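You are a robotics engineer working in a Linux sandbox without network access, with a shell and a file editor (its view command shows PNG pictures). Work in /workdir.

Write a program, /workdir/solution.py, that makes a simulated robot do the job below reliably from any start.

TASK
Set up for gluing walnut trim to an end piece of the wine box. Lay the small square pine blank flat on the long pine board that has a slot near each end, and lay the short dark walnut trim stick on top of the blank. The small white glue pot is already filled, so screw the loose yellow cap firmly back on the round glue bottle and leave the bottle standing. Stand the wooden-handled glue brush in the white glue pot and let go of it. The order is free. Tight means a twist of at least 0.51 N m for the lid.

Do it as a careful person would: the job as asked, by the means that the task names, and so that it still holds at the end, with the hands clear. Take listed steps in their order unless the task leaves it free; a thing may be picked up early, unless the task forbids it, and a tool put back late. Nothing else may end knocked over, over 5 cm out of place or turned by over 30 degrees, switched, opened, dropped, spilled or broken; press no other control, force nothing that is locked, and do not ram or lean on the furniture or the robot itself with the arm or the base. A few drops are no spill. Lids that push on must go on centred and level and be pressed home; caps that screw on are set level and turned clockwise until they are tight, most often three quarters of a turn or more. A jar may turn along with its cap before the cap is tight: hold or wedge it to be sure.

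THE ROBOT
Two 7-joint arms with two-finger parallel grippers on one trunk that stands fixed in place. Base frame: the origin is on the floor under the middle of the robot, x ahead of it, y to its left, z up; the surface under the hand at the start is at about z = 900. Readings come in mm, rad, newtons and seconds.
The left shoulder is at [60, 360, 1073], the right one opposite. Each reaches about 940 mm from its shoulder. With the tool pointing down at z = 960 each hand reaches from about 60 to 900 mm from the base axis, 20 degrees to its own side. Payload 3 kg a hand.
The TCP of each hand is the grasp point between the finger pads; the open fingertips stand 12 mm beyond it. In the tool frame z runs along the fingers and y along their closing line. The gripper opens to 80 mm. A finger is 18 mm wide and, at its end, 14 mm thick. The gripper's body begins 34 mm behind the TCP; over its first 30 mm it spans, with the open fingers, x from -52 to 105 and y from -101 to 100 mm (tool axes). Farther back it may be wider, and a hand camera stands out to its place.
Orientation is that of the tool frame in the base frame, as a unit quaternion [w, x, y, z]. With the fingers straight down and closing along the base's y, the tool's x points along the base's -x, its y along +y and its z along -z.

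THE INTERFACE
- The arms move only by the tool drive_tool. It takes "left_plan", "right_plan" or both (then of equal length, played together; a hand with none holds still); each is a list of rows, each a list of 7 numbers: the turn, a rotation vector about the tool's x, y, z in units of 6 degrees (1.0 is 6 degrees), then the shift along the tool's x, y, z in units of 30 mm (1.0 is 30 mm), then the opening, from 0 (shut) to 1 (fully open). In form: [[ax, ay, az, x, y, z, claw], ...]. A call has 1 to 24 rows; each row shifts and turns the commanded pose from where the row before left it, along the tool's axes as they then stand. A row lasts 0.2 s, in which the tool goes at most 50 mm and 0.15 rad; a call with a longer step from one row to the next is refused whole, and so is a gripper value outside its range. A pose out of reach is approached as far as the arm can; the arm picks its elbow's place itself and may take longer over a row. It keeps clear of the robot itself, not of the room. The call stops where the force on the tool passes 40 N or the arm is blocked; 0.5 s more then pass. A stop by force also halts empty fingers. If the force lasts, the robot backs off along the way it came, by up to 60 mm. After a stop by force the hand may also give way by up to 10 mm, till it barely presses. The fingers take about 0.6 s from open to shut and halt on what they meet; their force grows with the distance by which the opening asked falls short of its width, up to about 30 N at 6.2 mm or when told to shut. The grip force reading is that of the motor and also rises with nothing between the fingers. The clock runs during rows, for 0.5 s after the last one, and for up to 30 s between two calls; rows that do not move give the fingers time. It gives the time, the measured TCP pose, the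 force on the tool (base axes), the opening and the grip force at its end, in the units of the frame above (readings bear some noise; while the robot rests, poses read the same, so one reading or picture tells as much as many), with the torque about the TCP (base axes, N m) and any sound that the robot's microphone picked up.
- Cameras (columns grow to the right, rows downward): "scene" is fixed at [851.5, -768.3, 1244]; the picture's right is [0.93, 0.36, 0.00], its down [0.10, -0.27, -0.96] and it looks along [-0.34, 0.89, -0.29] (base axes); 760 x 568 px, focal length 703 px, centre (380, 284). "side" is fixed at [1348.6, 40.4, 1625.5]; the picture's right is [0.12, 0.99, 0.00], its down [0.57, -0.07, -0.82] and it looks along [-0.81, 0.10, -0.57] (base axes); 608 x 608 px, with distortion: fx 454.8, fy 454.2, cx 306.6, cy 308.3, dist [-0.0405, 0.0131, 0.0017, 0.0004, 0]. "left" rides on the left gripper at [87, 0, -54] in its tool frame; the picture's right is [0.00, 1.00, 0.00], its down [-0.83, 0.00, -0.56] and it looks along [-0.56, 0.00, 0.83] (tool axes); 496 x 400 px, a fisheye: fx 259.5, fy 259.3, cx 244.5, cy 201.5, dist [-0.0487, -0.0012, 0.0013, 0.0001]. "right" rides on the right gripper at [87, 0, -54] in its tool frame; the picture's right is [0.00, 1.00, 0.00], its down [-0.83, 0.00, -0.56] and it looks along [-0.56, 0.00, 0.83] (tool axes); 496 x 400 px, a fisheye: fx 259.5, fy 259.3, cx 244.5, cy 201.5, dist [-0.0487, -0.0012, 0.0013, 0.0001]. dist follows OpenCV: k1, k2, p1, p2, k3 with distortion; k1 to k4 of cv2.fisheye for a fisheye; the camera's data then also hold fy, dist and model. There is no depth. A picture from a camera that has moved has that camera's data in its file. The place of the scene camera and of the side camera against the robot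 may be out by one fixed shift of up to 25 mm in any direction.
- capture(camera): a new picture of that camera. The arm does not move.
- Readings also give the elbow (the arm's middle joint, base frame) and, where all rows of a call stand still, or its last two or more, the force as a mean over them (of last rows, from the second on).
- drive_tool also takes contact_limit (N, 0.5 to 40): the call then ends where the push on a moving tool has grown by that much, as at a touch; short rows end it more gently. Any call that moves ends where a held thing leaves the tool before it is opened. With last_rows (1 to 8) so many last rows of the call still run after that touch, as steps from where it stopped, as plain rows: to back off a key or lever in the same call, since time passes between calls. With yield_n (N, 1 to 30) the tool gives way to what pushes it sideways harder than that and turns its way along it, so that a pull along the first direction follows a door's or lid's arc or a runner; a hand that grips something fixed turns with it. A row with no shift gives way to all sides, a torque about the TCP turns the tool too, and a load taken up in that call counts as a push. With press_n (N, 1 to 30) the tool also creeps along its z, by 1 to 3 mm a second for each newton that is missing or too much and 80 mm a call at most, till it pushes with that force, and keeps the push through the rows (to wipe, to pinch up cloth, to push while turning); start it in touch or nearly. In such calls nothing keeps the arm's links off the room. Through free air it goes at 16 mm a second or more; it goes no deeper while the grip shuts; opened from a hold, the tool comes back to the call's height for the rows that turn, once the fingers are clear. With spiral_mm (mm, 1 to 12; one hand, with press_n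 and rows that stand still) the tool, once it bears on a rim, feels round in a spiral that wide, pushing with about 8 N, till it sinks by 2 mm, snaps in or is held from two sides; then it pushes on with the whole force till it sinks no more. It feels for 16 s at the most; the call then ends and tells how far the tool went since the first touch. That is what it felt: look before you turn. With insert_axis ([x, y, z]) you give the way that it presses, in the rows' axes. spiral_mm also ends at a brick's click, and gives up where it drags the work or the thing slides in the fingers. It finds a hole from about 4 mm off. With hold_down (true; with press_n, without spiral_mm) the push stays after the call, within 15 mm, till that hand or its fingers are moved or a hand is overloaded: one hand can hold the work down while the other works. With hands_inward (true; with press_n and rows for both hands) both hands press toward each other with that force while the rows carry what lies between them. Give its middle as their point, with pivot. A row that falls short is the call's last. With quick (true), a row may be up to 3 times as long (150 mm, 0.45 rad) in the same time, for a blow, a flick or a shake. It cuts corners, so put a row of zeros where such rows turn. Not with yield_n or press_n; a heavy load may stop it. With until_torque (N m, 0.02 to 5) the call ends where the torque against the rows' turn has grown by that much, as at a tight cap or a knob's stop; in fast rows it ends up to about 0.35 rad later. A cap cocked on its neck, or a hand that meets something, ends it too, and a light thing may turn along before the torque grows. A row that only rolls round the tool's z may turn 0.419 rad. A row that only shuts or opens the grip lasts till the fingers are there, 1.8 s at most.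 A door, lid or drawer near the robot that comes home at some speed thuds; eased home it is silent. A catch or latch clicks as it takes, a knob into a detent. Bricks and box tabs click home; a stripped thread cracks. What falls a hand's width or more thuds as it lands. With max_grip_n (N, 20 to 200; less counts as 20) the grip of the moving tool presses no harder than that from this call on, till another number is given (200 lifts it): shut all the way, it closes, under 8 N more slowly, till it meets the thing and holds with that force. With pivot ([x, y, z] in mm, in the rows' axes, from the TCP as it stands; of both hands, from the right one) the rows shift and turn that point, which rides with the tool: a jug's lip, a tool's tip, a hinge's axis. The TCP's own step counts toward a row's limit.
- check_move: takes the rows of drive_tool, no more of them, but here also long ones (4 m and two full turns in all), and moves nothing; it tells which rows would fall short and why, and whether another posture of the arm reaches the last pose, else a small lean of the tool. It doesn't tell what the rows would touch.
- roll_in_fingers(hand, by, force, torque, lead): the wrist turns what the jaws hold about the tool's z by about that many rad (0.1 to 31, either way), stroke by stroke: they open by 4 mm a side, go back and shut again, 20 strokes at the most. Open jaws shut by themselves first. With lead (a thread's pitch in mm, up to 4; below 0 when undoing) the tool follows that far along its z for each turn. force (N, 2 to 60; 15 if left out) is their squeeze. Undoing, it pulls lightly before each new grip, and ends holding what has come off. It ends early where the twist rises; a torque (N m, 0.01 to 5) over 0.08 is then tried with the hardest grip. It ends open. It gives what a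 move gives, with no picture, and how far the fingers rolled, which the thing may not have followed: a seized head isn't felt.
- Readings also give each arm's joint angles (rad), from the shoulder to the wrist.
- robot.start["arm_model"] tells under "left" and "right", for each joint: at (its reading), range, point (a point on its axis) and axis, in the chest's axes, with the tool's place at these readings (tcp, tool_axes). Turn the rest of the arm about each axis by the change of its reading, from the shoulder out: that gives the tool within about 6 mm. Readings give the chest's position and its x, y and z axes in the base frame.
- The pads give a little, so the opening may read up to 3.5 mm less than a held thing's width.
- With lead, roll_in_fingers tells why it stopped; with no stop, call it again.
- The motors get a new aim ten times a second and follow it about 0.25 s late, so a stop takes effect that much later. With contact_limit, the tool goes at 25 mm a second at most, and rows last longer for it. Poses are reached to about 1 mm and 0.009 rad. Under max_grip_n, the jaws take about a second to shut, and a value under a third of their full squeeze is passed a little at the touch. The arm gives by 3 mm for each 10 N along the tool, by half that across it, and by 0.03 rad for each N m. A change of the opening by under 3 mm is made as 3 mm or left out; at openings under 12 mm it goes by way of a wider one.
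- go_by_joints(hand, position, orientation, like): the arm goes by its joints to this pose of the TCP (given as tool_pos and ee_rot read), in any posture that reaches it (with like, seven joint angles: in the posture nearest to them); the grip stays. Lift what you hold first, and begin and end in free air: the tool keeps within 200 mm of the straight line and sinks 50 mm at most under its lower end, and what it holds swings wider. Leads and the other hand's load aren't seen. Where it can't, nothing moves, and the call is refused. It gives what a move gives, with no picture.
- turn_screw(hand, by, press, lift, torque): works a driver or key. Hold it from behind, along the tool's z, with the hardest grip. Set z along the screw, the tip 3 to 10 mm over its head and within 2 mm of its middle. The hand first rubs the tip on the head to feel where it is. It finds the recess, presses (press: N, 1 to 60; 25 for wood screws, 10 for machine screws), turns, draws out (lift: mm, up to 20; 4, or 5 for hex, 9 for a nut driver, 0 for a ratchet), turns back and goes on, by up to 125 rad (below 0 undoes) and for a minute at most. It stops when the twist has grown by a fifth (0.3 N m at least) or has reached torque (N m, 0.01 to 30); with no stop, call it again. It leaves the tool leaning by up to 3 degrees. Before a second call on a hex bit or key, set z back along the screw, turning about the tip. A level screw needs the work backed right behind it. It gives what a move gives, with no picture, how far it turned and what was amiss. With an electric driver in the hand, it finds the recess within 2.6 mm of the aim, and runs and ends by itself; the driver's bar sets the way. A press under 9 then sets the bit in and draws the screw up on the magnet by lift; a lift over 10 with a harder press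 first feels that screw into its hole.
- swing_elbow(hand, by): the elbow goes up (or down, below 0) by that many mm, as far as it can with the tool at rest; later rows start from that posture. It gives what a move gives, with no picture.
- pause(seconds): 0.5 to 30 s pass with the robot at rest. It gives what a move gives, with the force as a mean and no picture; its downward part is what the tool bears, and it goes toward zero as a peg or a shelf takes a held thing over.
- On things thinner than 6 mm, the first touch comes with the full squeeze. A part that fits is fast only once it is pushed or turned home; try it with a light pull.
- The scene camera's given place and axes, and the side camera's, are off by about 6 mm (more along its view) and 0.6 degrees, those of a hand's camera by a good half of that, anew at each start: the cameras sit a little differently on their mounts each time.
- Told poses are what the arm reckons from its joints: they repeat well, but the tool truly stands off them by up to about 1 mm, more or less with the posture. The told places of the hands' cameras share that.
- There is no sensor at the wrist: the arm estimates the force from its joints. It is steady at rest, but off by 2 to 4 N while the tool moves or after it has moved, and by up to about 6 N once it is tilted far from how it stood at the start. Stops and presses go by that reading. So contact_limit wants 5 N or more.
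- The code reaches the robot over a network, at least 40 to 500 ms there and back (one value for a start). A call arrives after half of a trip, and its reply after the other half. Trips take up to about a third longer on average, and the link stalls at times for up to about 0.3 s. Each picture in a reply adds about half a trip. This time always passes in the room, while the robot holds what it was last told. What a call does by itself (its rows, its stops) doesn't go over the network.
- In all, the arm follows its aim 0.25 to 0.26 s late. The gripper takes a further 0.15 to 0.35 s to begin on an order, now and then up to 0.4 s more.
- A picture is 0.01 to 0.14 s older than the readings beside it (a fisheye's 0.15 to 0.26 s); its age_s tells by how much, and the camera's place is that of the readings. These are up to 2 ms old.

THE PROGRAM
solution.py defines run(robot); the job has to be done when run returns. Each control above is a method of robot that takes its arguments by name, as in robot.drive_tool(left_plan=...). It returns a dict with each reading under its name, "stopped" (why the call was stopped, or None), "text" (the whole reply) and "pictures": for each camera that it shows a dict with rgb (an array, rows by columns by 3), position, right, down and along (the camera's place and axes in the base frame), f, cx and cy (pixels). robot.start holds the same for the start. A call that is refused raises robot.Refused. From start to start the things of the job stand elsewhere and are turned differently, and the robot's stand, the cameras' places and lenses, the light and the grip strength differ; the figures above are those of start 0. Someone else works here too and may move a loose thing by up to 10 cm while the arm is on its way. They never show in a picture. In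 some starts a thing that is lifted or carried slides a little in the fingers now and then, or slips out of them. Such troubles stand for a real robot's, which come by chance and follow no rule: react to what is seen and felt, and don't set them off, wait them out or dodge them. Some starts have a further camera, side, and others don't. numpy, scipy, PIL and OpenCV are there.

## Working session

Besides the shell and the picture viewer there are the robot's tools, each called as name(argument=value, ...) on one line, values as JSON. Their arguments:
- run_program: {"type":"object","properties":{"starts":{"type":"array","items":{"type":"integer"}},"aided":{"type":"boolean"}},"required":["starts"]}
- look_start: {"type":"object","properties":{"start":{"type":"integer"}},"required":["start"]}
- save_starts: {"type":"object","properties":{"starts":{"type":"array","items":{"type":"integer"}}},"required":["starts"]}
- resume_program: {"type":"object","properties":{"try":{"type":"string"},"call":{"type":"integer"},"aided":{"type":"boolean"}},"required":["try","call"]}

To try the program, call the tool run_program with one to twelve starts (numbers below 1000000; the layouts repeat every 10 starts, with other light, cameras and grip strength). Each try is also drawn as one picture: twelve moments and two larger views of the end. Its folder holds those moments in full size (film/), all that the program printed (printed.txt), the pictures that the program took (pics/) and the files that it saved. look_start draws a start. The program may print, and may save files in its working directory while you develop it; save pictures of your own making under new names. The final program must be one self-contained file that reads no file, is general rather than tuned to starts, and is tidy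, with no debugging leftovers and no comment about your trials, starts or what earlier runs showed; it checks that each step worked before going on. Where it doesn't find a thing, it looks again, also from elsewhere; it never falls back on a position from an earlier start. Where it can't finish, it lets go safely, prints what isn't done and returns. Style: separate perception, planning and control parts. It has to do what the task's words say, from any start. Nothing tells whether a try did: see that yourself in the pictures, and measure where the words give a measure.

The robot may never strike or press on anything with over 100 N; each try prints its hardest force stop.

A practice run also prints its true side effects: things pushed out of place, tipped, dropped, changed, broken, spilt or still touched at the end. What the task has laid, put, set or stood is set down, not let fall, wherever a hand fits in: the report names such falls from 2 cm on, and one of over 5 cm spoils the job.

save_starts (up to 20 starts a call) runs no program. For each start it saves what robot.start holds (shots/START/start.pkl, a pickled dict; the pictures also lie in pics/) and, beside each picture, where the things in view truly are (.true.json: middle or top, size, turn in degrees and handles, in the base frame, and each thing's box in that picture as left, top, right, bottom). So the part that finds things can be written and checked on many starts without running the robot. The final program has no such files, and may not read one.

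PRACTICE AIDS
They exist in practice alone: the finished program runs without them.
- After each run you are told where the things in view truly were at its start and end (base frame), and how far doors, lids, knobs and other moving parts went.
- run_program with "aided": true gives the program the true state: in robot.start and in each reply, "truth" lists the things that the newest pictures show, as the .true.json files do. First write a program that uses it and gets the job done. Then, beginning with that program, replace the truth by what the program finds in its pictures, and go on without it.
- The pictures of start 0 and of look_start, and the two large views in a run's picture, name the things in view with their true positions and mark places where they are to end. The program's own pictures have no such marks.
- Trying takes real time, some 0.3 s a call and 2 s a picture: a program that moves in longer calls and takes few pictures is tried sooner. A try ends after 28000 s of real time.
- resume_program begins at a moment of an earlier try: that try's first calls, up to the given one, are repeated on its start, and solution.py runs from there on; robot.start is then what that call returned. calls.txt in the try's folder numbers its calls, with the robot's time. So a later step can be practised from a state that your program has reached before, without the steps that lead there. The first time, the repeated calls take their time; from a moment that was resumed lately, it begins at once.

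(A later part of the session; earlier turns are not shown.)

```bash
cd /workdir; cd runs; for s in 90 91 92 93 94 95 97 98 99; do echo "=== $s"; grep -E "CYCLE|touch |INHAND brush|TROUBLE|stopped: .*force" 044_start$s/log.txt | cut -c1-150 | awk '/touch /{n++; if(n>1) next} {print}'; done
```

```text
=== 90
 813.6    INHAND brush moved [ 0.3 -0.3  2.9] tilt off 0.5 [501.0, 624.0, 917.0] 0.0 0
 896.9   touch 0.0 gap [0.52, 0.37]
 910.2   CYCLE None -> 90 [747.0, 515.0, 984.0]
 933.7    INHAND brush moved [-2.  -0.  -1.1] tilt off -0.1 [746.0, 515.0, 984.0] 2.0 89
 940.5   CYCLE thin -0.6 wide -1.7 gap 0.3 -> 90 [747.0, 515.0, 984.0]
 969.7   CYCLE thin 0.2 wide -2.2 gap 1.8 -> 90 [747.0, 515.0, 985.0]
 991.5    INHAND brush moved [-1.8 -0.2  3.2] tilt off -0.9 [746.0, 515.0, 984.0] 0.0 90
 998.2   CYCLE thin -0.7 wide -1.6 gap 3.0 -> 90 [747.0, 515.0, 984.0]
1025.3   CYCLE thin 0.2 wide -1.6 gap 0.3 -> 90 [747.0, 515.0, 984.0]
1051.7   CYCLE thin 0.1 wide -1.8 gap 3.0 -> 90 [747.0, 514.0, 984.0]
1058.7    INHAND brush moved [0.5 0.9 2. ] tilt off -0.5 [746.0, 516.0, 986.0] -46.0 89
1073.0    INHAND brush moved [-0.2 -1.   2.6] tilt off -0.3 [747.0, 514.0, 984.0] 0.0 89
1080.0   CYCLE thin -0.8 wide -0.4 gap 3.0 -> 90 [748.0, 514.0, 984.0]
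1101.5    INHAND brush moved [-0.3  1.2  3.5] tilt off 0.5 [747.0, 514.0, 984.0] 180.0 90
1108.1   CYCLE thin 0.9 wide -0.1 gap 3.0 -> 90 [747.0, 514.0, 984.0]
1111.5    INHAND brush moved [-1.7 -1.   3.9] tilt off -0.7 [748.0, 514.0, 984.0] 2.0 90
=== 91
 803.3   touch 1.3 gap [1.34, 0.12]
 809.4    INHAND brush moved [-2.2  0.5  1.1] tilt off 0.2 [777.0, 19.0, 985.0] 82.0 90
 815.9   CYCLE None -> 90 [777.0, 19.0, 985.0]
 841.5    INHAND brush moved [-1.4 -0.9  2.2] tilt off 0.0 [777.0, 19.0, 984.0] 150.0 91
 844.3    INHAND brush moved [-0.1  3.6 -0.2] tilt off -2.0 [780.0, 17.0, 984.0] 150.0 93
 845.5    INHAND brush moved [0.6 5.3 0.5] tilt off -6.0 [785.0, 15.0, 984.0] 150.0 97
 847.8   CYCLE thin -0.7 wide 0.2 gap 1.8 -> 97 [785.0, 15.0, 984.0]
 916.7 !! TROUBLE in stand_brush there is no room to work pic 69 call 551
=== 92
 922.3   touch 0.5 gap [0.85, 0.59]
 933.6   CYCLE None -> 90 [365.0, 894.0, 984.0]
 959.6    INHAND brush moved [1.5 1.5 1.1] tilt off 1.0 [365.0, 894.0, 984.0] 93.0 90
 964.4   CYCLE thin 1.1 wide 0.7 gap 0.3 -> 90 [365.0, 894.0, 984.0]
 985.6    INHAND brush moved [ 0.  -2.1  1. ] tilt off -0.5 [365.0, 894.0, 984.0] 46.0 90
 992.4   CYCLE thin -0.5 wide 0.6 gap 1.8 -> 90 [365.0, 894.0, 984.0]
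1018.9   CYCLE thin -1.1 wide 0.6 gap 1.8 -> 90 [365.0, 894.0, 984.0]
1039.1    INHAND brush moved [0.7 0.4 2.9] tilt off -0.1 [364.0, 893.0, 984.0] 45.0 89
1045.8   CYCLE thin -1.1 wide 1.1 gap 1.8 -> 90 [365.0, 894.0, 984.0]
1071.3   CYCLE thin 0.7 wide -0.3 gap 1.8 -> 90 [366.0, 894.0, 984.0]
1073.4    INHAND brush moved [-2.1  0.3  0.8] tilt off 0.6 [366.0, 893.0, 988.0] 99.0 89
1098.8   CYCLE thin -0.4 wide -1.3 gap 1.8 -> 90 [365.0, 893.0, 984.0]
1109.9    INHAND brush moved [-1.1  0.3  2. ] tilt off 0.3 [365.0, 892.0, 984.0] 166.0 90
1126.1   CYCLE thin -0.2 wide -2.1 gap 1.8 -> 90 [367.0, 892.0, 985.0]
1146.9    INHAND brush moved [ 3.  -0.2  3. ] tilt off 0.0 [366.0, 893.0, 984.0] 93.0 90
=== 93
 856.1   touch -0.4 gap [0.58, 0.17]
 869.6   CYCLE None -> 90 [835.0, 329.0, 985.0]
 895.1    INHAND brush moved [-2.5 -0.6  0. ] tilt off -0.3 [835.0, 328.0, 984.0] 31.0 89
 902.2   CYCLE thin -0.8 wide -1.9 gap 0.3 -> 90 [836.0, 328.0, 984.0]
 929.1    INHAND brush moved [-0.7  0.6  2.5] tilt off -0.2 [836.0, 329.0, 984.0] 40.0 90
 936.0   CYCLE thin 0.3 wide -1.2 gap 1.8 -> 90 [836.0, 329.0, 984.0]
 957.8    INHAND brush moved [0.2 0.6 3.5] tilt off -0.1 [835.0, 328.0, 984.0] 41.0 90
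 964.7   CYCLE thin -0.0 wide 1.0 gap 1.8 -> 90 [835.0, 328.0, 984.0]
 991.1   CYCLE thin -0.3 wide 1.6 gap 1.8 -> 90 [835.0, 329.0, 984.0]
 994.2    INHAND brush moved [-2.  -0.4  2.9] tilt off -0.3 [837.0, 323.0, 985.0] 107.0 89
1009.4    INHAND brush moved [-6.3 -0.2 -1.9] tilt off -0.6 [834.0, 329.0, 984.0] 30.0 89
1016.4   CYCLE thin -1.0 wide -2.8 gap 1.8 -> 90 [835.0, 330.0, 984.0]
1040.2    INHAND brush moved [1.4 0.3 4.3] tilt off -0.3 [836.0, 329.0, 984.0] 120.0 90
1047.3   CYCLE thin 0.0 wide 0.4 gap 1.8 -> 90 [836.0, 330.0, 984.0]
1071.9    INHAND brush moved [-0.5 -0.6  2.4] tilt off 0.0 [836.0, 331.0, 984.0] -148.0 91
1074.8    INHAND brush moved [-0.1  2.2 -0.1] tilt off 2.0 [834.0, 330.0, 984.0] 32.0 89
1078.7   CYCLE thin 1.0 wide 1.6 gap 1.8 -> 90 [835.0, 330.0, 984.0]
1080.2    INHAND brush moved [ 0.1 -2.2  0.1] tilt off 0.0 [836.0, 331.0, 984.0] -148.0 91
1100.0    INHAND brush moved [-3.6 -0.5  0.5] tilt off -0.3 [835.0, 329.0, 984.0] 34.0 90
=== 94
 412.0 !! TROUBLE in go the right hand fell short by 63 mm and 2 degrees pic 36 call 222
 418.3 !! TROUBLE in go the right hand fell short by 57 mm and 1 degrees pic 36 call 229
 424.6 !! TROUBLE in go the right hand fell short by 54 mm and 1 degrees pic 36 call 236
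 429.0 !! TROUBLE in go the right hand fell short by 25 mm and 1 degrees pic 36 call 241
 433.3 !! TROUBLE in go the right hand fell short by 27 mm and 1 degrees pic 36 call 246
 591.9 !! TROUBLE in seat_cap the cap lies upside down pic 51 call 336
 988.8 !! TROUBLE in watch the cap is not where it was pic 101 call 588
1563.3   touch 1.0 gap [1.35, 0.27]
1573.1    INHAND brush moved [0.6 0.9 2. ] tilt off -0.8 [754.0, 214.0, 984.0] -66.0 90
1576.8   CYCLE None -> 90 [754.0, 214.0, 984.0]
1607.3   CYCLE thin 0.6 wide 0.6 gap 0.3 -> 90 [755.0, 214.0, 984.0]
1628.6    INHAND brush moved [ 2.2 -1.1 -0.6] tilt off -1.0 [755.0, 213.0, 984.0] -25.0 90
1635.5   CYCLE thin -0.1 wide 2.1 gap 1.8 -> 90 [755.0, 213.0, 984.0]
1661.2   CYCLE thin -1.0 wide 0.7 gap 1.8 -> 90 [755.0, 213.0, 984.0]
1668.5    INHAND brush moved [0.1 0.8 2.1] tilt off -0.7 [754.0, 211.0, 987.0] 63.0 90
1683.7    INHAND brush moved [ 0.3 -0.1  4.8] tilt off -0.9 [756.0, 213.0, 984.0] -106.0 90
1690.7   CYCLE thin 0.2 wide -1.1 gap 3.0 -> 90 [756.0, 213.0, 984.0]
1716.8   CYCLE thin 0.3 wide -1.9 gap 1.8 -> 90 [754.0, 213.0, 984.0]
1736.9    INHAND brush moved [ 4.6 -0.3  0.1] tilt off -0.6 [755.0, 214.0, 984.0] -25.0 89
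1743.6   CYCLE thin -0.8 wide 1.2 gap 1.8 -> 90 [756.0, 213.0, 984.0]
1762.7    INHAND brush moved [-4.4 -0.7  3. ] tilt off -0.6 [754.0, 214.0, 984.0] -25.0 89
1765.8    INHAND brush moved [ 0.1 -2.2 -0. ] tilt off -2.6 [756.0, 213.0, 984.0] 155.0 91
1769.7   CYCLE thin -1.0 wide -3.0 gap 0.3 -> 90 [755.0, 214.0, 984.0]
1771.7    INHAND brush moved [-0.4  3.6  0.3] tilt off -0.6 [753.0, 215.0, 984.0] -26.0 89
1791.6    INHAND brush moved [ 4.3 -0.6 -1.6] tilt off -1.1 [755.0, 213.0, 984.0] -25.0 90
=== 95
 545.1 !! TROUBLE in seat_cap the cap lies upside down pic 48 call 299
1286.3 !! TROUBLE in grip the fingers closed to 0 mm on the brush pic 103 call 727
1482.6   touch 1.2 gap [1.32, 0.09]
1494.6   CYCLE None -> 90 [760.0, 163.0, 985.0]
1517.5    INHAND brush moved [-0.5 -1.3  4.6] tilt off 0.5 [761.0, 164.0, 984.0] 150.0 91
1524.0   CYCLE thin -1.0 wide 1.6 gap 1.8 -> 90 [760.0, 165.0, 984.0]
1549.0   CYCLE thin 0.8 wide 0.2 gap 0.3 -> 90 [760.0, 166.0, 984.0]
1552.1    INHAND brush moved [-1.1  1.1 -1.7] tilt off 0.6 [762.0, 168.0, 988.0] -109.0 89
1567.8    INHAND brush moved [-4.1 -0.1 -0.4] tilt off -0.3 [761.0, 165.0, 984.0] -121.0 90
1574.5   CYCLE thin 0.6 wide -2.7 gap 1.8 -> 90 [760.0, 165.0, 984.0]
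1592.9    INHAND brush moved [3.  0.2 5.2] tilt off 0.3 [759.0, 165.0, 984.0] -30.0 89
1595.9    INHAND brush moved [-0.5  2.7 -0.5] tilt off -1.7 [761.0, 163.0, 984.0] 150.0 91
1599.6   CYCLE thin 1.1 wide 1.9 gap 1.8 -> 90 [760.0, 164.0, 984.0]
1601.3    INHAND brush moved [ 0.2 -3.6  0.1] tilt off 0.3 [758.0, 165.0, 984.0] -30.0 89
1627.3   CYCLE thin 0.3 wide 0.7 gap 1.8 -> 90 [760.0, 165.0, 984.0]
1631.4    INHAND brush moved [-2.3  0.2  0.2] tilt off 0.6 [763.0, 169.0, 988.0] -128.0 90
1647.7    INHAND brush moved [-4.1  0.5 -1.4] tilt off 0.7 [762.0, 165.0, 984.0] 150.0 90
1654.2   CYCLE thin -0.3 wide -2.7 gap 1.8 -> 90 [761.0, 166.0, 984.0]
1673.6    INHAND brush moved [-3.   0.3  2.7] tilt off -0.5 [761.0, 164.0, 984.0] -30.0 90
1680.1   CYCLE thin 0.4 wide -2.5 gap 3.0 -> 90 [762.0, 164.0, 984.0]
1701.2    INHAND brush moved [ 1.7 -0.4  4.4] tilt off 0.1 [761.0, 165.0, 984.0] -60.0 90
=== 97
 503.6 !! TROUBLE in seat_cap the cap lies upside down pic 44 call 256
 711.5 !! TROUBLE in go the left hand was stopped: stopped in row 17 (left hand): the held thing left the tool; the commanded pose is now the measured
1504.4    INHAND brush moved [-1.5 -2.1 -0.5] tilt off -0.9 [502.0, 517.0, 920.0] 0.0 1
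1548.7    INHAND brush moved [ 2.3 -0.3  0.2] tilt off 0.1 [549.0, 515.0, 1029.0] -2.0 65
1551.2    INHAND brush moved [-50.6  31.1 123.1] tilt off 3.9 [622.0, 353.0, 910.0] 80.0 84
1551.2 !! TROUBLE in go the left hand was stopped: stopped in row 9 (left hand): the held thing left the tool; the commanded pose is now the measured 
1552.8    INHAND brush moved [-1.   0.2  0.6] tilt off -2.2 [622.0, 353.0, 909.0] 78.0 90
1657.8    INHAND brush moved [-2.1 -0.8  3.4] tilt off -88.7 [561.0, 413.0, 954.0] 40.0 89
1662.9    INHAND brush moved [-0.6  1.4  1.7] tilt off -89.5 [501.0, 475.0, 917.0] 0.0 90
1665.2    stopped: stopped in row 6 (left hand): the force on the tool changed by as much as was asked; the commanded pose now lies on the row's line,
1702.0    INHAND brush moved [ 0.3 -0.4  0.5] tilt off -60.9 [514.0, 475.0, 966.0] 1.0 91
1704.6    INHAND brush moved [ 1.2  0.9 -0. ] tilt off -25.7 [548.0, 471.0, 1029.0] 0.0 90
1707.1    INHAND brush moved [-0.9  0.6 -0.1] tilt off -0.5 [655.0, 372.0, 1034.0] 117.0 90
1764.1   touch -0.6 gap [0.81, 0.43]
1772.5    INHAND brush moved [-1.3  1.9  1.5] tilt off -0.2 [731.0, 268.0, 984.0] 89.0 90
1778.2   CYCLE None -> 90 [731.0, 268.0, 984.0]
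1780.8    INHAND brush moved [-0.2 -1.5 -0.3] tilt off 1.5 [731.0, 272.0, 989.0] -80.0 87
1803.1    INHAND brush moved [ 1.9 -0.3  5.8] tilt off -3.3 [731.0, 267.0, 984.0] 89.0 92
1805.1    INHAND brush moved [-1.4 -0.  -1.5] tilt off -1.3 [731.0, 269.0, 984.0] -69.0 90
1810.6   CYCLE thin -1.1 wide 2.7 gap 3.0 -> 90 [731.0, 269.0, 984.0]
1814.2    INHAND brush moved [ 0.1  0.5 -0.1] tilt off -5.8 [732.0, 261.0, 987.0] 91.0 95
1833.8    INHAND brush moved [ 4.8 -0.9 66.2] tilt off -78.3 [733.0, 213.0, 941.0] 89.0 168
1841.5   CYCLE thin -0.2 wide -2.9 gap 3.0 -> 168 [733.0, 213.0, 941.0]
=== 98
 562.6 !! TROUBLE in seat_cap the cap lies upside down pic 43 call 262
 989.7 !! TROUBLE in watch the blank is not where it was pic 66 call 466
1375.4    INHAND brush moved [ 0.  -0.6  2.3] tilt off 0.0 [450.0, 114.0, 918.0] 0.0 0
1497.6   touch -1.4 gap [1.43, 0.28]
1513.0   CYCLE None -> 90 [571.0, 239.0, 985.0]
1544.7    INHAND brush moved [-2.7 -0.7  2.3] tilt off 0.5 [571.0, 238.0, 984.0] -179.0 90
1553.0   CYCLE thin -0.4 wide -0.8 gap 3.0 -> 90 [571.0, 238.0, 984.0]
1581.3    INHAND brush moved [-2.4 -0.2  1.8] tilt off 0.7 [571.0, 240.0, 984.0] -179.0 90
1589.4   CYCLE thin -0.3 wide -2.2 gap 3.0 -> 90 [571.0, 240.0, 984.0]
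1625.1   CYCLE thin -0.2 wide -0.8 gap 1.8 -> 90 [570.0, 239.0, 984.0]
1628.2    INHAND brush moved [1.  0.8 2.7] tilt off 0.6 [570.0, 236.0, 987.0] 73.0 89
1651.5    INHAND brush moved [2.1 0.2 0.9] tilt off -0.1 [570.0, 239.0, 984.0] -8.0 90
1659.8   CYCLE thin 0.7 wide 0.9 gap 0.3 -> 90 [570.0, 239.0, 984.0]
1688.6    INHAND brush moved [ 0.9 -0.8  2.7] tilt off -0.0 [569.0, 239.0, 984.0] -12.0 90
1696.7   CYCLE thin 0.7 wide 2.5 gap 1.8 -> 90 [569.0, 239.0, 984.0]
1716.9    INHAND brush moved [-8.2  1.2  0. ] tilt off -0.1 [570.0, 238.0, 984.0] 1.0 89
1725.2   CYCLE thin 1.1 wide -2.4 gap 3.0 -> 90 [571.0, 238.0, 984.0]
1753.5    INHAND brush moved [-0.1 -1.6  1.5] tilt off 1.1 [571.0, 239.0, 984.0] -179.0 90
1759.6   CYCLE thin -0.9 wide -2.6 gap 1.8 -> 90 [570.0, 239.0, 984.0]
1778.2    INHAND brush moved [-0.6  0.7 -0.3] tilt off -0.4 [571.0, 234.0, 984.0] 107.0 91
1786.3    INHAND brush moved [2.8 0.2 3.4] tilt off 0.7 [569.0, 239.0, 984.0] 180.0 90
=== 99
 534.9    stopped: stopped in row 3 (right hand): the force on the tool passed its limit at 40 N (the readings are from after the stop); the commanded
1337.7    INHAND brush moved [-80.3 -86.8  56.5] tilt off 51.6 [578.0, 153.0, 935.0] 17.0 32
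1337.7 !! TROUBLE in go the right hand was stopped: stopped in row 9 (right hand): the held thing left the tool; the commanded pose is now the measure
1338.5    INHAND brush moved [-25.3  -8.3  20.1] tilt off 83.6 [568.0, 142.0, 905.0] 20.0 0
1530.2   touch -0.9 gap [0.9, 0.32]
1542.8   CYCLE None -> 90 [841.0, -43.0, 984.0]
1545.8    INHAND brush moved [-1.7  0.5  1.5] tilt off 0.5 [837.0, -43.0, 989.0] -2.0 89
1566.3    INHAND brush moved [ 2.2 -0.5  5.1] tilt off 0.2 [840.0, -44.0, 984.0] 76.0 89
1569.1    INHAND brush moved [-0.2  3.2 -0.1] tilt off 2.2 [839.0, -47.0, 984.0] 75.0 87
1570.3    INHAND brush moved [0.6 6.1 0.1] tilt off 7.2 [838.0, -53.0, 984.0] 75.0 82
1572.7   CYCLE thin -0.8 wide 3.0 gap 3.0 -> 83 [838.0, -53.0, 984.0]
1664.3    INHAND brush moved [ 0.2 -0.3  0.3] tilt off 18.2 [660.0, -102.0, 1014.0] 37.0 2
1669.9    INHAND brush moved [ 0.  -0.1  3.3] tilt off 18.2 [498.0, -101.0, 919.0] 0.0 2
1672.9    INHAND brush moved [-0.5  0.1 -0.6] tilt off 20.2 [498.0, -101.0, 905.0] 0.0 0
1770.5   CYCLE thin -0.8 wide 3.0 gap 3.0 -> 90 [843.0, -43.0, 984.0]
1792.5    INHAND brush moved [0.5 0.1 5.3] tilt off 0.6 [843.0, -43.0, 984.0] -90.0 90
1799.3   CYCLE thin 0.4 wide 2.9 gap 1.8 -> 90 [843.0, -43.0, 984.0]
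1815.7    INHAND brush moved [-4.2 -0.3 -5.5] tilt off 0.3 [843.0, -43.0, 984.0] -90.0 91
1822.3   CYCLE thin 0.8 wide -1.6 gap 0.3 -> 90 [843.0, -45.0, 984.0]
1824.7    INHAND brush moved [-2.2 -0.1  1.1] tilt off 0.0 [837.0, -42.0, 985.0] -14.0 91
1836.1    INHAND brush moved [1.2 0.4 5.4] tilt off 0.3 [842.0, -43.0, 984.0] -90.0 91
1842.5   CYCLE thin 0.6 wide 1.7 gap 1.8 -> 90 [842.0, -44.0, 984.0]
1868.6   CYCLE thin -0.2 wide 1.5 gap 1.8 -> 90 [842.0, -43.0, 984.0]
1889.3    INHAND brush moved [-4.5 -0.4 -2.4] tilt off 0.7 [842.0, -44.0, 984.0] 90.0 89
1895.9   CYCLE thin -0.5 wide -2.1 gap 0.3 -> 90 [842.0, -43.0, 984.0]
1917.4    INHAND brush moved [ 4.8 -0.5  3.9] tilt off 1.0 [842.0, -44.0, 984.0] -91.0 90
1923.9   CYCLE thin 0.1 wide 2.8 gap 0.3 -> 90 [842.0, -44.0, 984.0]
1944.7    INHAND brush moved [-2.6  0.6 -1. ] tilt off -0.4 [842.0, -43.0, 984.0] 91.0 90
1951.0   CYCLE thin -0.3 wide 0.4 gap 1.8 -> 90 [842.0, -42.0, 984.0]
1970.9    INHAND brush moved [-2.3  0.3  0.9] tilt off 0.1 [842.0, -43.0, 984.0] 130.0 90
```

```bash
cd /workdir; ls; ls dev; wc -l dev/p*.py
```

```text
__pycache__
crop.py
dev
dev_bak_a
dev_bak_b
dev_bak_c
dev_bak_d
dev_bak_e
lst.py
mm.py
mont.py
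pics
runs
shots
solution.py
solution_028.py
start0
build.py
cam.py
data.py
dbg.py
diag.py
e1.py
e10.py
e11.py
e2.py
e3.py
e4.py
e5.py
e6.py
e7.py
e8.py
e9.py
ed.py
ev.py
fj.py
k1.py
kin0.py
lib.py
mk6.sh
mk9.sh
old
p0_base.py
p1_view.py
p2_bench.py
p3_things.py
p4_body.py
p5_plan.py
p6_ways.py
p7_rig.py
p8_worker.py
p9_job.py
pr.py
s1.py
s2.py
st.py
v.py
why.py
xl.py
   117 dev/p0_base.py
   213 dev/p1_view.py
   117 dev/p2_bench.py
   246 dev/p3_things.py
   141 dev/p4_body.py
   275 dev/p5_plan.py
   374 dev/p6_ways.py
   135 dev/p7_rig.py
   301 dev/p8_worker.py
   401 dev/p9_job.py
     8 dev/pr.py
  2328 total
```

```bash
cd /workdir/dev; cat p9_job.py
```

```text
# ---------------------------------------------------------------- the job: its steps

ATTEMPTS = 6
DRAG_FORCE, SHORT_DRAG = 12.0, 60.0
TIGHT, FIRM = 0.51, 0.68


@dataclass(frozen=True)
class Step:
    """A part of the job: the things that it needs, how to do it, whether it is done and whether it may begin."""
    what: str
    names: tuple
    do: Callable
    done: Callable
    ready: Callable = lambda: True


class Job(Watcher):
    def __init__(self, robot):
        super().__init__(robot)
        self.bottle_first, self.bottle_home, self.twist, self.cap_upturned = True, None, 0.0, False

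    def take(self, name, plans):
        """Grips a thing from above."""
        plan = self.approach(plans, name)
        self.rig.jaws(plan.hand, plan.stops["grip"].opening)
        self.go(plan, "above", pace=STEADY, within=1.5)
        self.watch(plan.hand, roughly=name)
        self.go(plan, "grip", pace=SLOW, within=0.8)
        self.grip(plan.hand, name, WIDTHS[self.things[name].name])
        return plan

    def take_level(self, name, plans):
        """Grips a thing from beyond the bench's edge and tips it up."""
        plan = self.approach(self.feasible(plans), name, measure=False)
        self.rig.jaws(plan.hand, plan.stops["grip"].opening)
        self.go(plan, "front", pace=STEADY, within=1.5)
        self.go(plan, "grip", pace=4, within=1.0)
        self.grip(plan.hand, name, WIDTHS[name])
        self.go(plan, "lift", "tipping", "tipped", pace=STEADY)
        return plan

    def transfer(self, name, plans, onto=None):
        """Picks a thing up and sets it down."""
        plan = self.take(name, plans)
        self.go(plan, "lift", "via", "over", pace=CAREFUL)
        self.watch(plan.hand, roughly=onto, load=plan.stops["over"].load)
        plan = self.renewed(plan, "over")
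        self.rig.lower(plan.hand, plan["set"])
        self.release(plan.hand, plan.stops["away"].opening)
        frame = plan["set"] @ plan["grip"].inverse() @ self.things[name].frame
        self.things[name] = Thing(self.things[name].name, frame.p, bearing(frame.R[:, 0]))
        self.go(plan, "away", pace=STEADY, within=10)
        self.withdraw(plan.hand)

    def make_room(self, find_plan, names):
        """Gives what `find_plan` finds; if need be, one of the named things is moved first so that it finds something."""
        if found := find_plan():
            return found
        for name in (name for name in names if name in self.things and self.things[name].name in WIDTHS):
            swings = (0, 60, -60, 120, -120) if name == "brush" else (0,)
            for place, swing in itertools.islice(itertools.product(self.ways.spare_places(name), swings), 40):
                place = replace(place, yaw=place.yaw + swing)
                moves = self.ways.moves_to(name, place)
                with self.space.supposing(**{name: place}):
                    found = find_plan()
                if found and self.best(moves):
                    if name == "bottle":
                        self.bottle_home = self.bottle_home or self.things[name]
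                    self.transfer(name, self.feasible(moves))
                    return found
        raise Impasse("there is no room to work")

    def edge_place(self, name, takings, uses, bringings):
        """The best place at the edge for a thing: `bringings(place)` get it there, and `uses` go on from one of `takings()`."""
        found = []
        for taking in itertools.islice(self.feasible(takings()), 60):
            hand, place, yaw, roll = taking.draft.args
            with self.space.supposing(**{name: place}):
                use = self.best(uses([hand], [yaw], [roll]))
            bringing = use and self.best(bringings(place))
            if bringing:
                found.append((taking.cost + use.cost + bringing.cost, place))
            if len(found) == 8:
                break
        return min(found, key=lambda entry: entry[0])[1] if found else None

    def carry_to_edge(self, name, takings, uses):
        """Sets a thing down where one of its `uses` can begin, unless it lies at such a place."""
        if not self.best(uses()):
            moves = partial(self.ways.moves_to, name)
            place = self.make_room(partial(self.edge_place, name, takings, uses, moves), (name, "bottle"))
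            self.transfer(name, self.feasible(moves(place)))

    def holdings(self, cappings):
        """The ways to hold the bottle that leave the other hand one of the `cappings`, the best pair first."""
        holders = [hand for hand in HANDS if self.best(cappings(other(hand)))]
        found = []
        for hold in itertools.islice(self.feasible(self.ways.bottle_holdings(holders)), 24):
            links, hand = np.split(self.planner.body(hold.hand, hold.postures["grip"]), [-len(HAND_HULL)])
            with self.space.supposing(holder=Balls(hand)):
                capping = self.best(cappings(other(hold.hand)), bodies={hold.hand: links})
            if capping:
                found.append(replace(hold, cost=hold.cost + capping.cost))
            if len(found) == 8 or found and found[-1].cost < hold.cost + 1:
                break
        return sorted(found, key=lambda hold: hold.cost)

    def hold_bottle(self, cappings):
        """Holds the bottle with one hand and tells which hand is free."""
        hold = self.approach(self.holdings(cappings), "bottle")
        self.go(hold, "front", pace=STEADY, within=2)
        self.go(hold, "grip", pace=SLOW, within=1.2)
        self.grip(hold.hand, "bottle", SIZES["bottle"][0])
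        self.things["holder"] = Balls(self.body(hold.hand)[-len(HAND_HULL):])
        return other(hold.hand)

    def bottle_handy(self):
        """Whether one hand can hold the bottle while the other turns a cap on it."""
        with self.space.supposing(cap=None):
            return bool(self.holdings(self.ways.regrips))

    def turn_cap_over(self):
        self.carry_to_edge("cap", self.ways.cap_takings, self.ways.cap_flippings)
        self.cap_upturned = False
        plan = self.take_level("cap", self.ways.cap_flippings())
        self.go(plan, "over", pace=STEADY)
        self.rig.lower(plan.hand, plan["set"])
        self.release(plan.hand, plan.stops["away"].opening)
        self.go(plan, "away", pace=STEADY)
        self.withdraw(plan.hand)
        self.inspect("cap")

    def cap_bottle(self):
        if self.cap_upturned:
            self.turn_cap_over()
        self.make_room(self.bottle_handy, ("bottle",))
        if "cap" in self.things:
            self.make_room(lambda: self.holdings(self.ways.cappings), ("cap",))
            plan = self.seat_cap(self.hold_bottle(self.ways.cappings))
        else:
            plan = self.approach(self.feasible(self.ways.regrips(self.hold_bottle(self.ways.regrips))), "bottle")
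            self.go(plan, "over", pace=STEADY, within=1.0)
        self.twist = self.screw(plan)
        self.let_go()
        self.check_bottle()

    def seat_cap(self, hand):
        """Fetches the cap and sets it level on the neck."""
        plan = self.take("cap", self.feasible(self.ways.cappings(hand)))
        self.cap_upturned = hollow_up(self.last_view, self.things["cap"])
        if self.cap_upturned:
            raise Trouble("the cap lies upside down")
        self.go(plan, "lift", "near", pace=CAREFUL)
        self.watch(hand, "bottle", load=plan.stops["near"].load)
        plan = self.renewed(plan, "near")
        self.go(plan, "over", pace=STEADY, within=0.6)
        self.rig.drive(hand, self.rig.pose(hand).line_to(plan["seat"].raised(15), 3, 1), contact_limit=10)
        for spiral in ({}, {"spiral_mm": 5}, {"spiral_mm": 8}):
            self.rig.press(hand, 8, 8, **spiral)
            if self.rig.pose(hand).p[2] < plan["seat"].p[2] + 9.5:
                del self.held[hand], self.things["cap"]
                self.things["bottle"] = replace(self.things["bottle"], name="capped bottle")
                return plan
        raise Trouble("the cap does not go over the neck")

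    def screw(self, plan):
        """Turns the seated cap clockwise, stroke by stroke, until it is tight; gives the twist reached."""
        hand, twists = plan.hand, [0.0]
        start = Pose(at_height(self.rig.pose(hand).p, plan["seat"].p[2] - 1), plan["seat"].R)
        for _ in range(7):
            self.rig.jaws(hand, 52)
            self.rig.move(hand, start, STEADY, 1.2)
            if self.rig.jaws(hand, 0) < WIDTHS["cap"] - 4:
                raise Trouble("the cap is not on the neck")
            pose = self.rig.pose(hand)
            if self.rig.drive(hand, pose.line_to(pose.swung(UP, 15 - STROKE), 1, 4), press_n=8, until_torque=0.45):
                twists.append(self.rig.tighten(hand, FIRM))
            if max(twists) >= FIRM or len(twists) > 3:
                break
        self.rig.jaws(hand, 60)
        return max(twists)

    def check_bottle(self):
        """Looks whether the bottle has its cap on, and finds the cap if not."""
        self.inspect("bottle")
        bottle = self.things["bottle"]
        if "bottle" in self.missing and bottle.name == "capped bottle":
            self.things.update(bottle=replace(bottle, name="bottle"), cap=Thing("cap", bottle.foot))
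            self.twist = 0.0
            self.inspect("bottle", "cap")

    def return_bottle(self):
        home = self.bottle_home
        places = [(partial(replace, self.things["bottle"], foot=home.foot, yaw=home.yaw + by), abs(by) / 20) for by in (0, -15, 15)]
        self.transfer("bottle", self.feasible(self.ways.moves("bottle", places)))
        self.inspect("bottle")
        if np.linalg.norm(self.things["bottle"].foot - home.foot) < 25:
            self.bottle_home = None

    def drag(self, plans):
        """Slides the blank. It lags behind the fingers, so only a short drag is taken right up to the bench's edge."""
        plan = self.approach(self.feasible(plans), "blank")
        hand, goal = plan.hand, plan.draft.args[1]
        self.rig.jaws(hand, plan.stops["touch"].opening)
        self.go(plan, "above", pace=STEADY, within=1.5)
        self.watch(hand, roughly="blank")
        self.rig.drive(hand, self.rig.pose(hand).line_to(plan["touch"].raised(4), 4, 1), contact_limit=12)
        self.rig.press(hand, DRAG_FORCE)
        sunk = plan["touch"].p[2] - self.rig.pose(hand).p[2]
        if sunk > 10:
            raise Trouble("the fingers have missed the blank")
        way = ["clear", "via", "short"] + ["end"] * (plan["touch"].gap(plan["end"])[0] < SHORT_DRAG)
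        self.rig.slide(hand, [plan[name].raised(-sunk) for name in way], DRAG_FORCE)
        frame = self.rig.pose(hand) @ plan["end"].inverse() @ goal.frame
        self.things["blank"] = Thing("blank", at_height(frame.p, goal.foot[2]), bearing(frame.R[:, 0]))
        self.rig.move(hand, self.rig.pose(hand).raised(25), SLOW, 12)
        self.rig.jaws(hand, 80)
        self.rig.move(hand, self.rig.pose(hand).raised(75), within=15)
        found = self.remeasure(hand, "blank")
        self.withdraw(hand)
        if not found:
            self.inspect("blank")

    def lay_blank(self):
        """The blank is too wide for the jaws, so it is slid over the bench's edge and taken by its faces."""
        for _ in range(7):
            blank, board = self.things["blank"], self.things["board"]
            centring = self.ways.blank_drags(Thing("blank", board.top, blank.yaw + wrap(board.yaw - blank.yaw, 90)))
            if "blank" in self.missing or self.lies_on("blank", "board", 14, 8):
                return
            if not blank.level:
                self.drag(self.ways.levelling_drags())
            elif blank.foot[2] > BENCH + 2:
                if self.blank_laid() and not self.best(centring):
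                    return
                self.drag(centring)
                self.inspect("board", "blank")
            elif self.best(self.ways.blank_layings()):
                self.lift_blank()
            else:
                place = partial(self.edge_place, "blank", self.ways.blank_takings, self.ways.blank_layings, self.ways.blank_drags)
                self.drag(self.ways.blank_drags(self.make_room(place, ("trim", "cap", "brush", "bottle"))))

    def lift_blank(self):
        plan = self.take_level("blank", self.ways.blank_layings())
        self.go(plan, "via", "over", pace=CAREFUL)
        self.watch(plan.hand, roughly="board", load=plan.stops["over"].load)
        plan = self.renewed(plan, "over")
        self.rig.lower(plan.hand, plan["set"])
        self.release(plan.hand, 45)
        self.rig.jaws(plan.hand, 80)
        self.things["blank"] = Thing("blank", self.things["board"].top, self.things["board"].yaw)
        self.go(plan, "steep", pace=8, within=1.5)
        self.go(plan, "low", "out", pace=3, within=1.5)
        self.go(plan, "away", pace=STEADY)
        self.withdraw(plan.hand)
        self.inspect("board", "blank")

    def lay_trim(self):
        self.make_room(lambda: self.best(self.ways.trim_layings()), ("trim", "bottle"))
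        self.transfer("trim", self.feasible(self.ways.trim_layings()), onto="blank")
        self.inspect("blank", "trim")

    def stand_brush(self):
        holds = {(plan.hand, *plan.draft.args[:2]) for plan in self.feasible(self.ways.brush_plantings())}
        self.carry_to_edge("brush", partial(self.ways.brush_takings, sorted(holds)), self.ways.brush_standings)
        plan = self.take_level("brush", self.ways.brush_standings())
        hand, rim = plan.hand, SIZES["pot"][2] - POT_FLOOR
        self.go(plan, "via", "over", pace=CAREFUL)
        self.watch(hand, exactly="pot", load=plan.stops["over"].load)
        plan = self.renewed(plan, "over")
        self.go(plan, "over", pace=STEADY, within=1.0)
        floor = self.rig.touch_down(hand, plan["set"], [rim + 4, rim - 3], np.arange(14.5, -7, -1.0))
        if floor is None or floor > 13:
            raise Trouble("the brush does not come down on the pot's floor")
        self.rig.move(hand, plan["set"].raised(floor + 1.8), SLOW, 0.6)
        self.rig.ease_open(hand)
        self.release(hand, plan.stops["away"].opening)
        self.things["brush"] = Thing("upright brush", self.things["pot"].foot + UP * POT_FLOOR)
        self.go(plan, "away", pace=8)
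        self.withdraw(hand)
        self.check_brush()

    def check_brush(self):
        """Looks whether the brush stands in the pot, and finds it if not."""
        pot = self.things["pot"]
        if sum(handle_shows(view, pot) for view in self.views_round(pot.top)) < 2:
            self.things["brush"] = Thing("brush", pot.foot)
            self.inspect("pot", "brush")

    def put_back(self, hand):
        """Takes what the hand carries back the way it came."""
        trail = self.trails[hand]
        while len(trail) > 1:
            self.rig.move(hand, trail.pop(), STEADY, 10)
        self.rig.lower(hand, trail[0])

    def let_go(self):
        """Puts back what is still carried and takes the hands clear, the one that holds the bottle last."""
        for hand in sorted(HANDS, key=lambda hand: self.held.get(hand) == "bottle"):
            name = self.held.get(hand)
            if name and self.rig.jaws(hand, 0, 4) < 4:
                self.things[name] = Thing(self.things[name].name, at_height(self.rig.pose(hand).carry([0, 0, 20]), BENCH))
            elif name:
                self.put_back(hand)
            if self.rig.claws[hand] == 0:
                self.release(hand, self.openings[hand])
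            if not self.held:
                self.things.pop("holder", None)
            self.withdraw(hand)
            if self.held:
                self.rest(hand)

    def clear_up(self):
        for _ in range(4):
            with suppress(Trouble):
                return self.let_go()

    def lies_on(self, name, base, along, across):
        offset = self.things[base].frame.local(self.things[name].foot) - UP * SIZES[base][2]
        return self.things[name].level and bool((np.abs(offset) < [along, across, 2]).all())

    def blank_laid(self):
        return self.lies_on("blank", "board", 30, 16)

    def steps(self):
        """The brush comes last, as it is the easiest to upset; a bottle that has to be carried waits for a clear bench."""
        bottle = [Step("screwing the cap tight", ("bottle", "cap"), self.cap_bottle, lambda: self.twist >= TIGHT),
                  Step("putting the bottle back", ("bottle",), self.return_bottle, lambda: self.bottle_home is None)]
        wood = [Step("laying the blank on the board", ("board", "blank"), self.lay_blank, self.blank_laid),
                Step("laying the trim on the blank", ("board", "blank", "trim"), self.lay_trim,
                     partial(self.lies_on, "trim", "blank", 15, 15), self.blank_laid)]
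        brush = [Step("standing the brush in the pot", ("pot", "brush"), self.stand_brush,
                      lambda: self.things["brush"].name == "upright brush")]
        return (bottle + wood if self.bottle_first else wood + bottle) + brush

    def is_done(self, step):
        return not self.missing.intersection(step.names) and step.done()

    def is_due(self, step):
        return not self.missing.intersection(step.names) and not step.done() and step.ready()

    def check(self, names):
        """Looks again at the named things."""
        due = [name for name in names if name in self.things]
        if "bottle" in due:
            self.check_bottle()
        if "brush" in due and self.things["brush"].name == "upright brush":
            self.check_brush()
        due = [name for name in due if name != "bottle" and self.things[name].name in OUTLINES]
        while due:
            together = [name for name in due if np.linalg.norm(self.things[name].foot - self.things[due[0]].foot) < 100]
            self.inspect(*together)
            due = [name for name in due if name not in together]

    def attempt(self, step):
        """Tries a step until it is done, clearing up and looking again after any trouble."""
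        troubled = False
        for count in range(ATTEMPTS):
            self.planner.whim = 0.5 * max(count - 1, 0)
            try:
                if troubled:
                    self.check(step.names)
                troubled = False
                if not self.is_due(step):
                    break
                step.do()
            except Trouble as trouble:
                print(f"While {step.what}: {trouble}.")
                troubled = True
                self.clear_up()
                if isinstance(trouble, Impasse):
                    break
            if self.held:
                raise Trouble("a hand cannot be freed")
        self.planner.whim = 0.0

    def work(self):
        self.survey()
        self.bottle_first = "bottle" in self.missing or self.bottle_handy()
        for _ in range(3):
            for step in self.steps():
                self.attempt(step)
            self.check(THINGS)
            if not any(map(self.is_due, self.steps())):
                return


def run(robot):
    job = Job(robot)
    try:
        job.work()
    except Trouble as trouble:
        print(f"Stopped: {trouble}.")
        job.clear_up()
    for name in sorted(job.missing):
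        print(f"The {name} is not to be seen.")
    for step in job.steps():
        if not job.is_done(step):
            print(f"Not done: {step.what}.")
```

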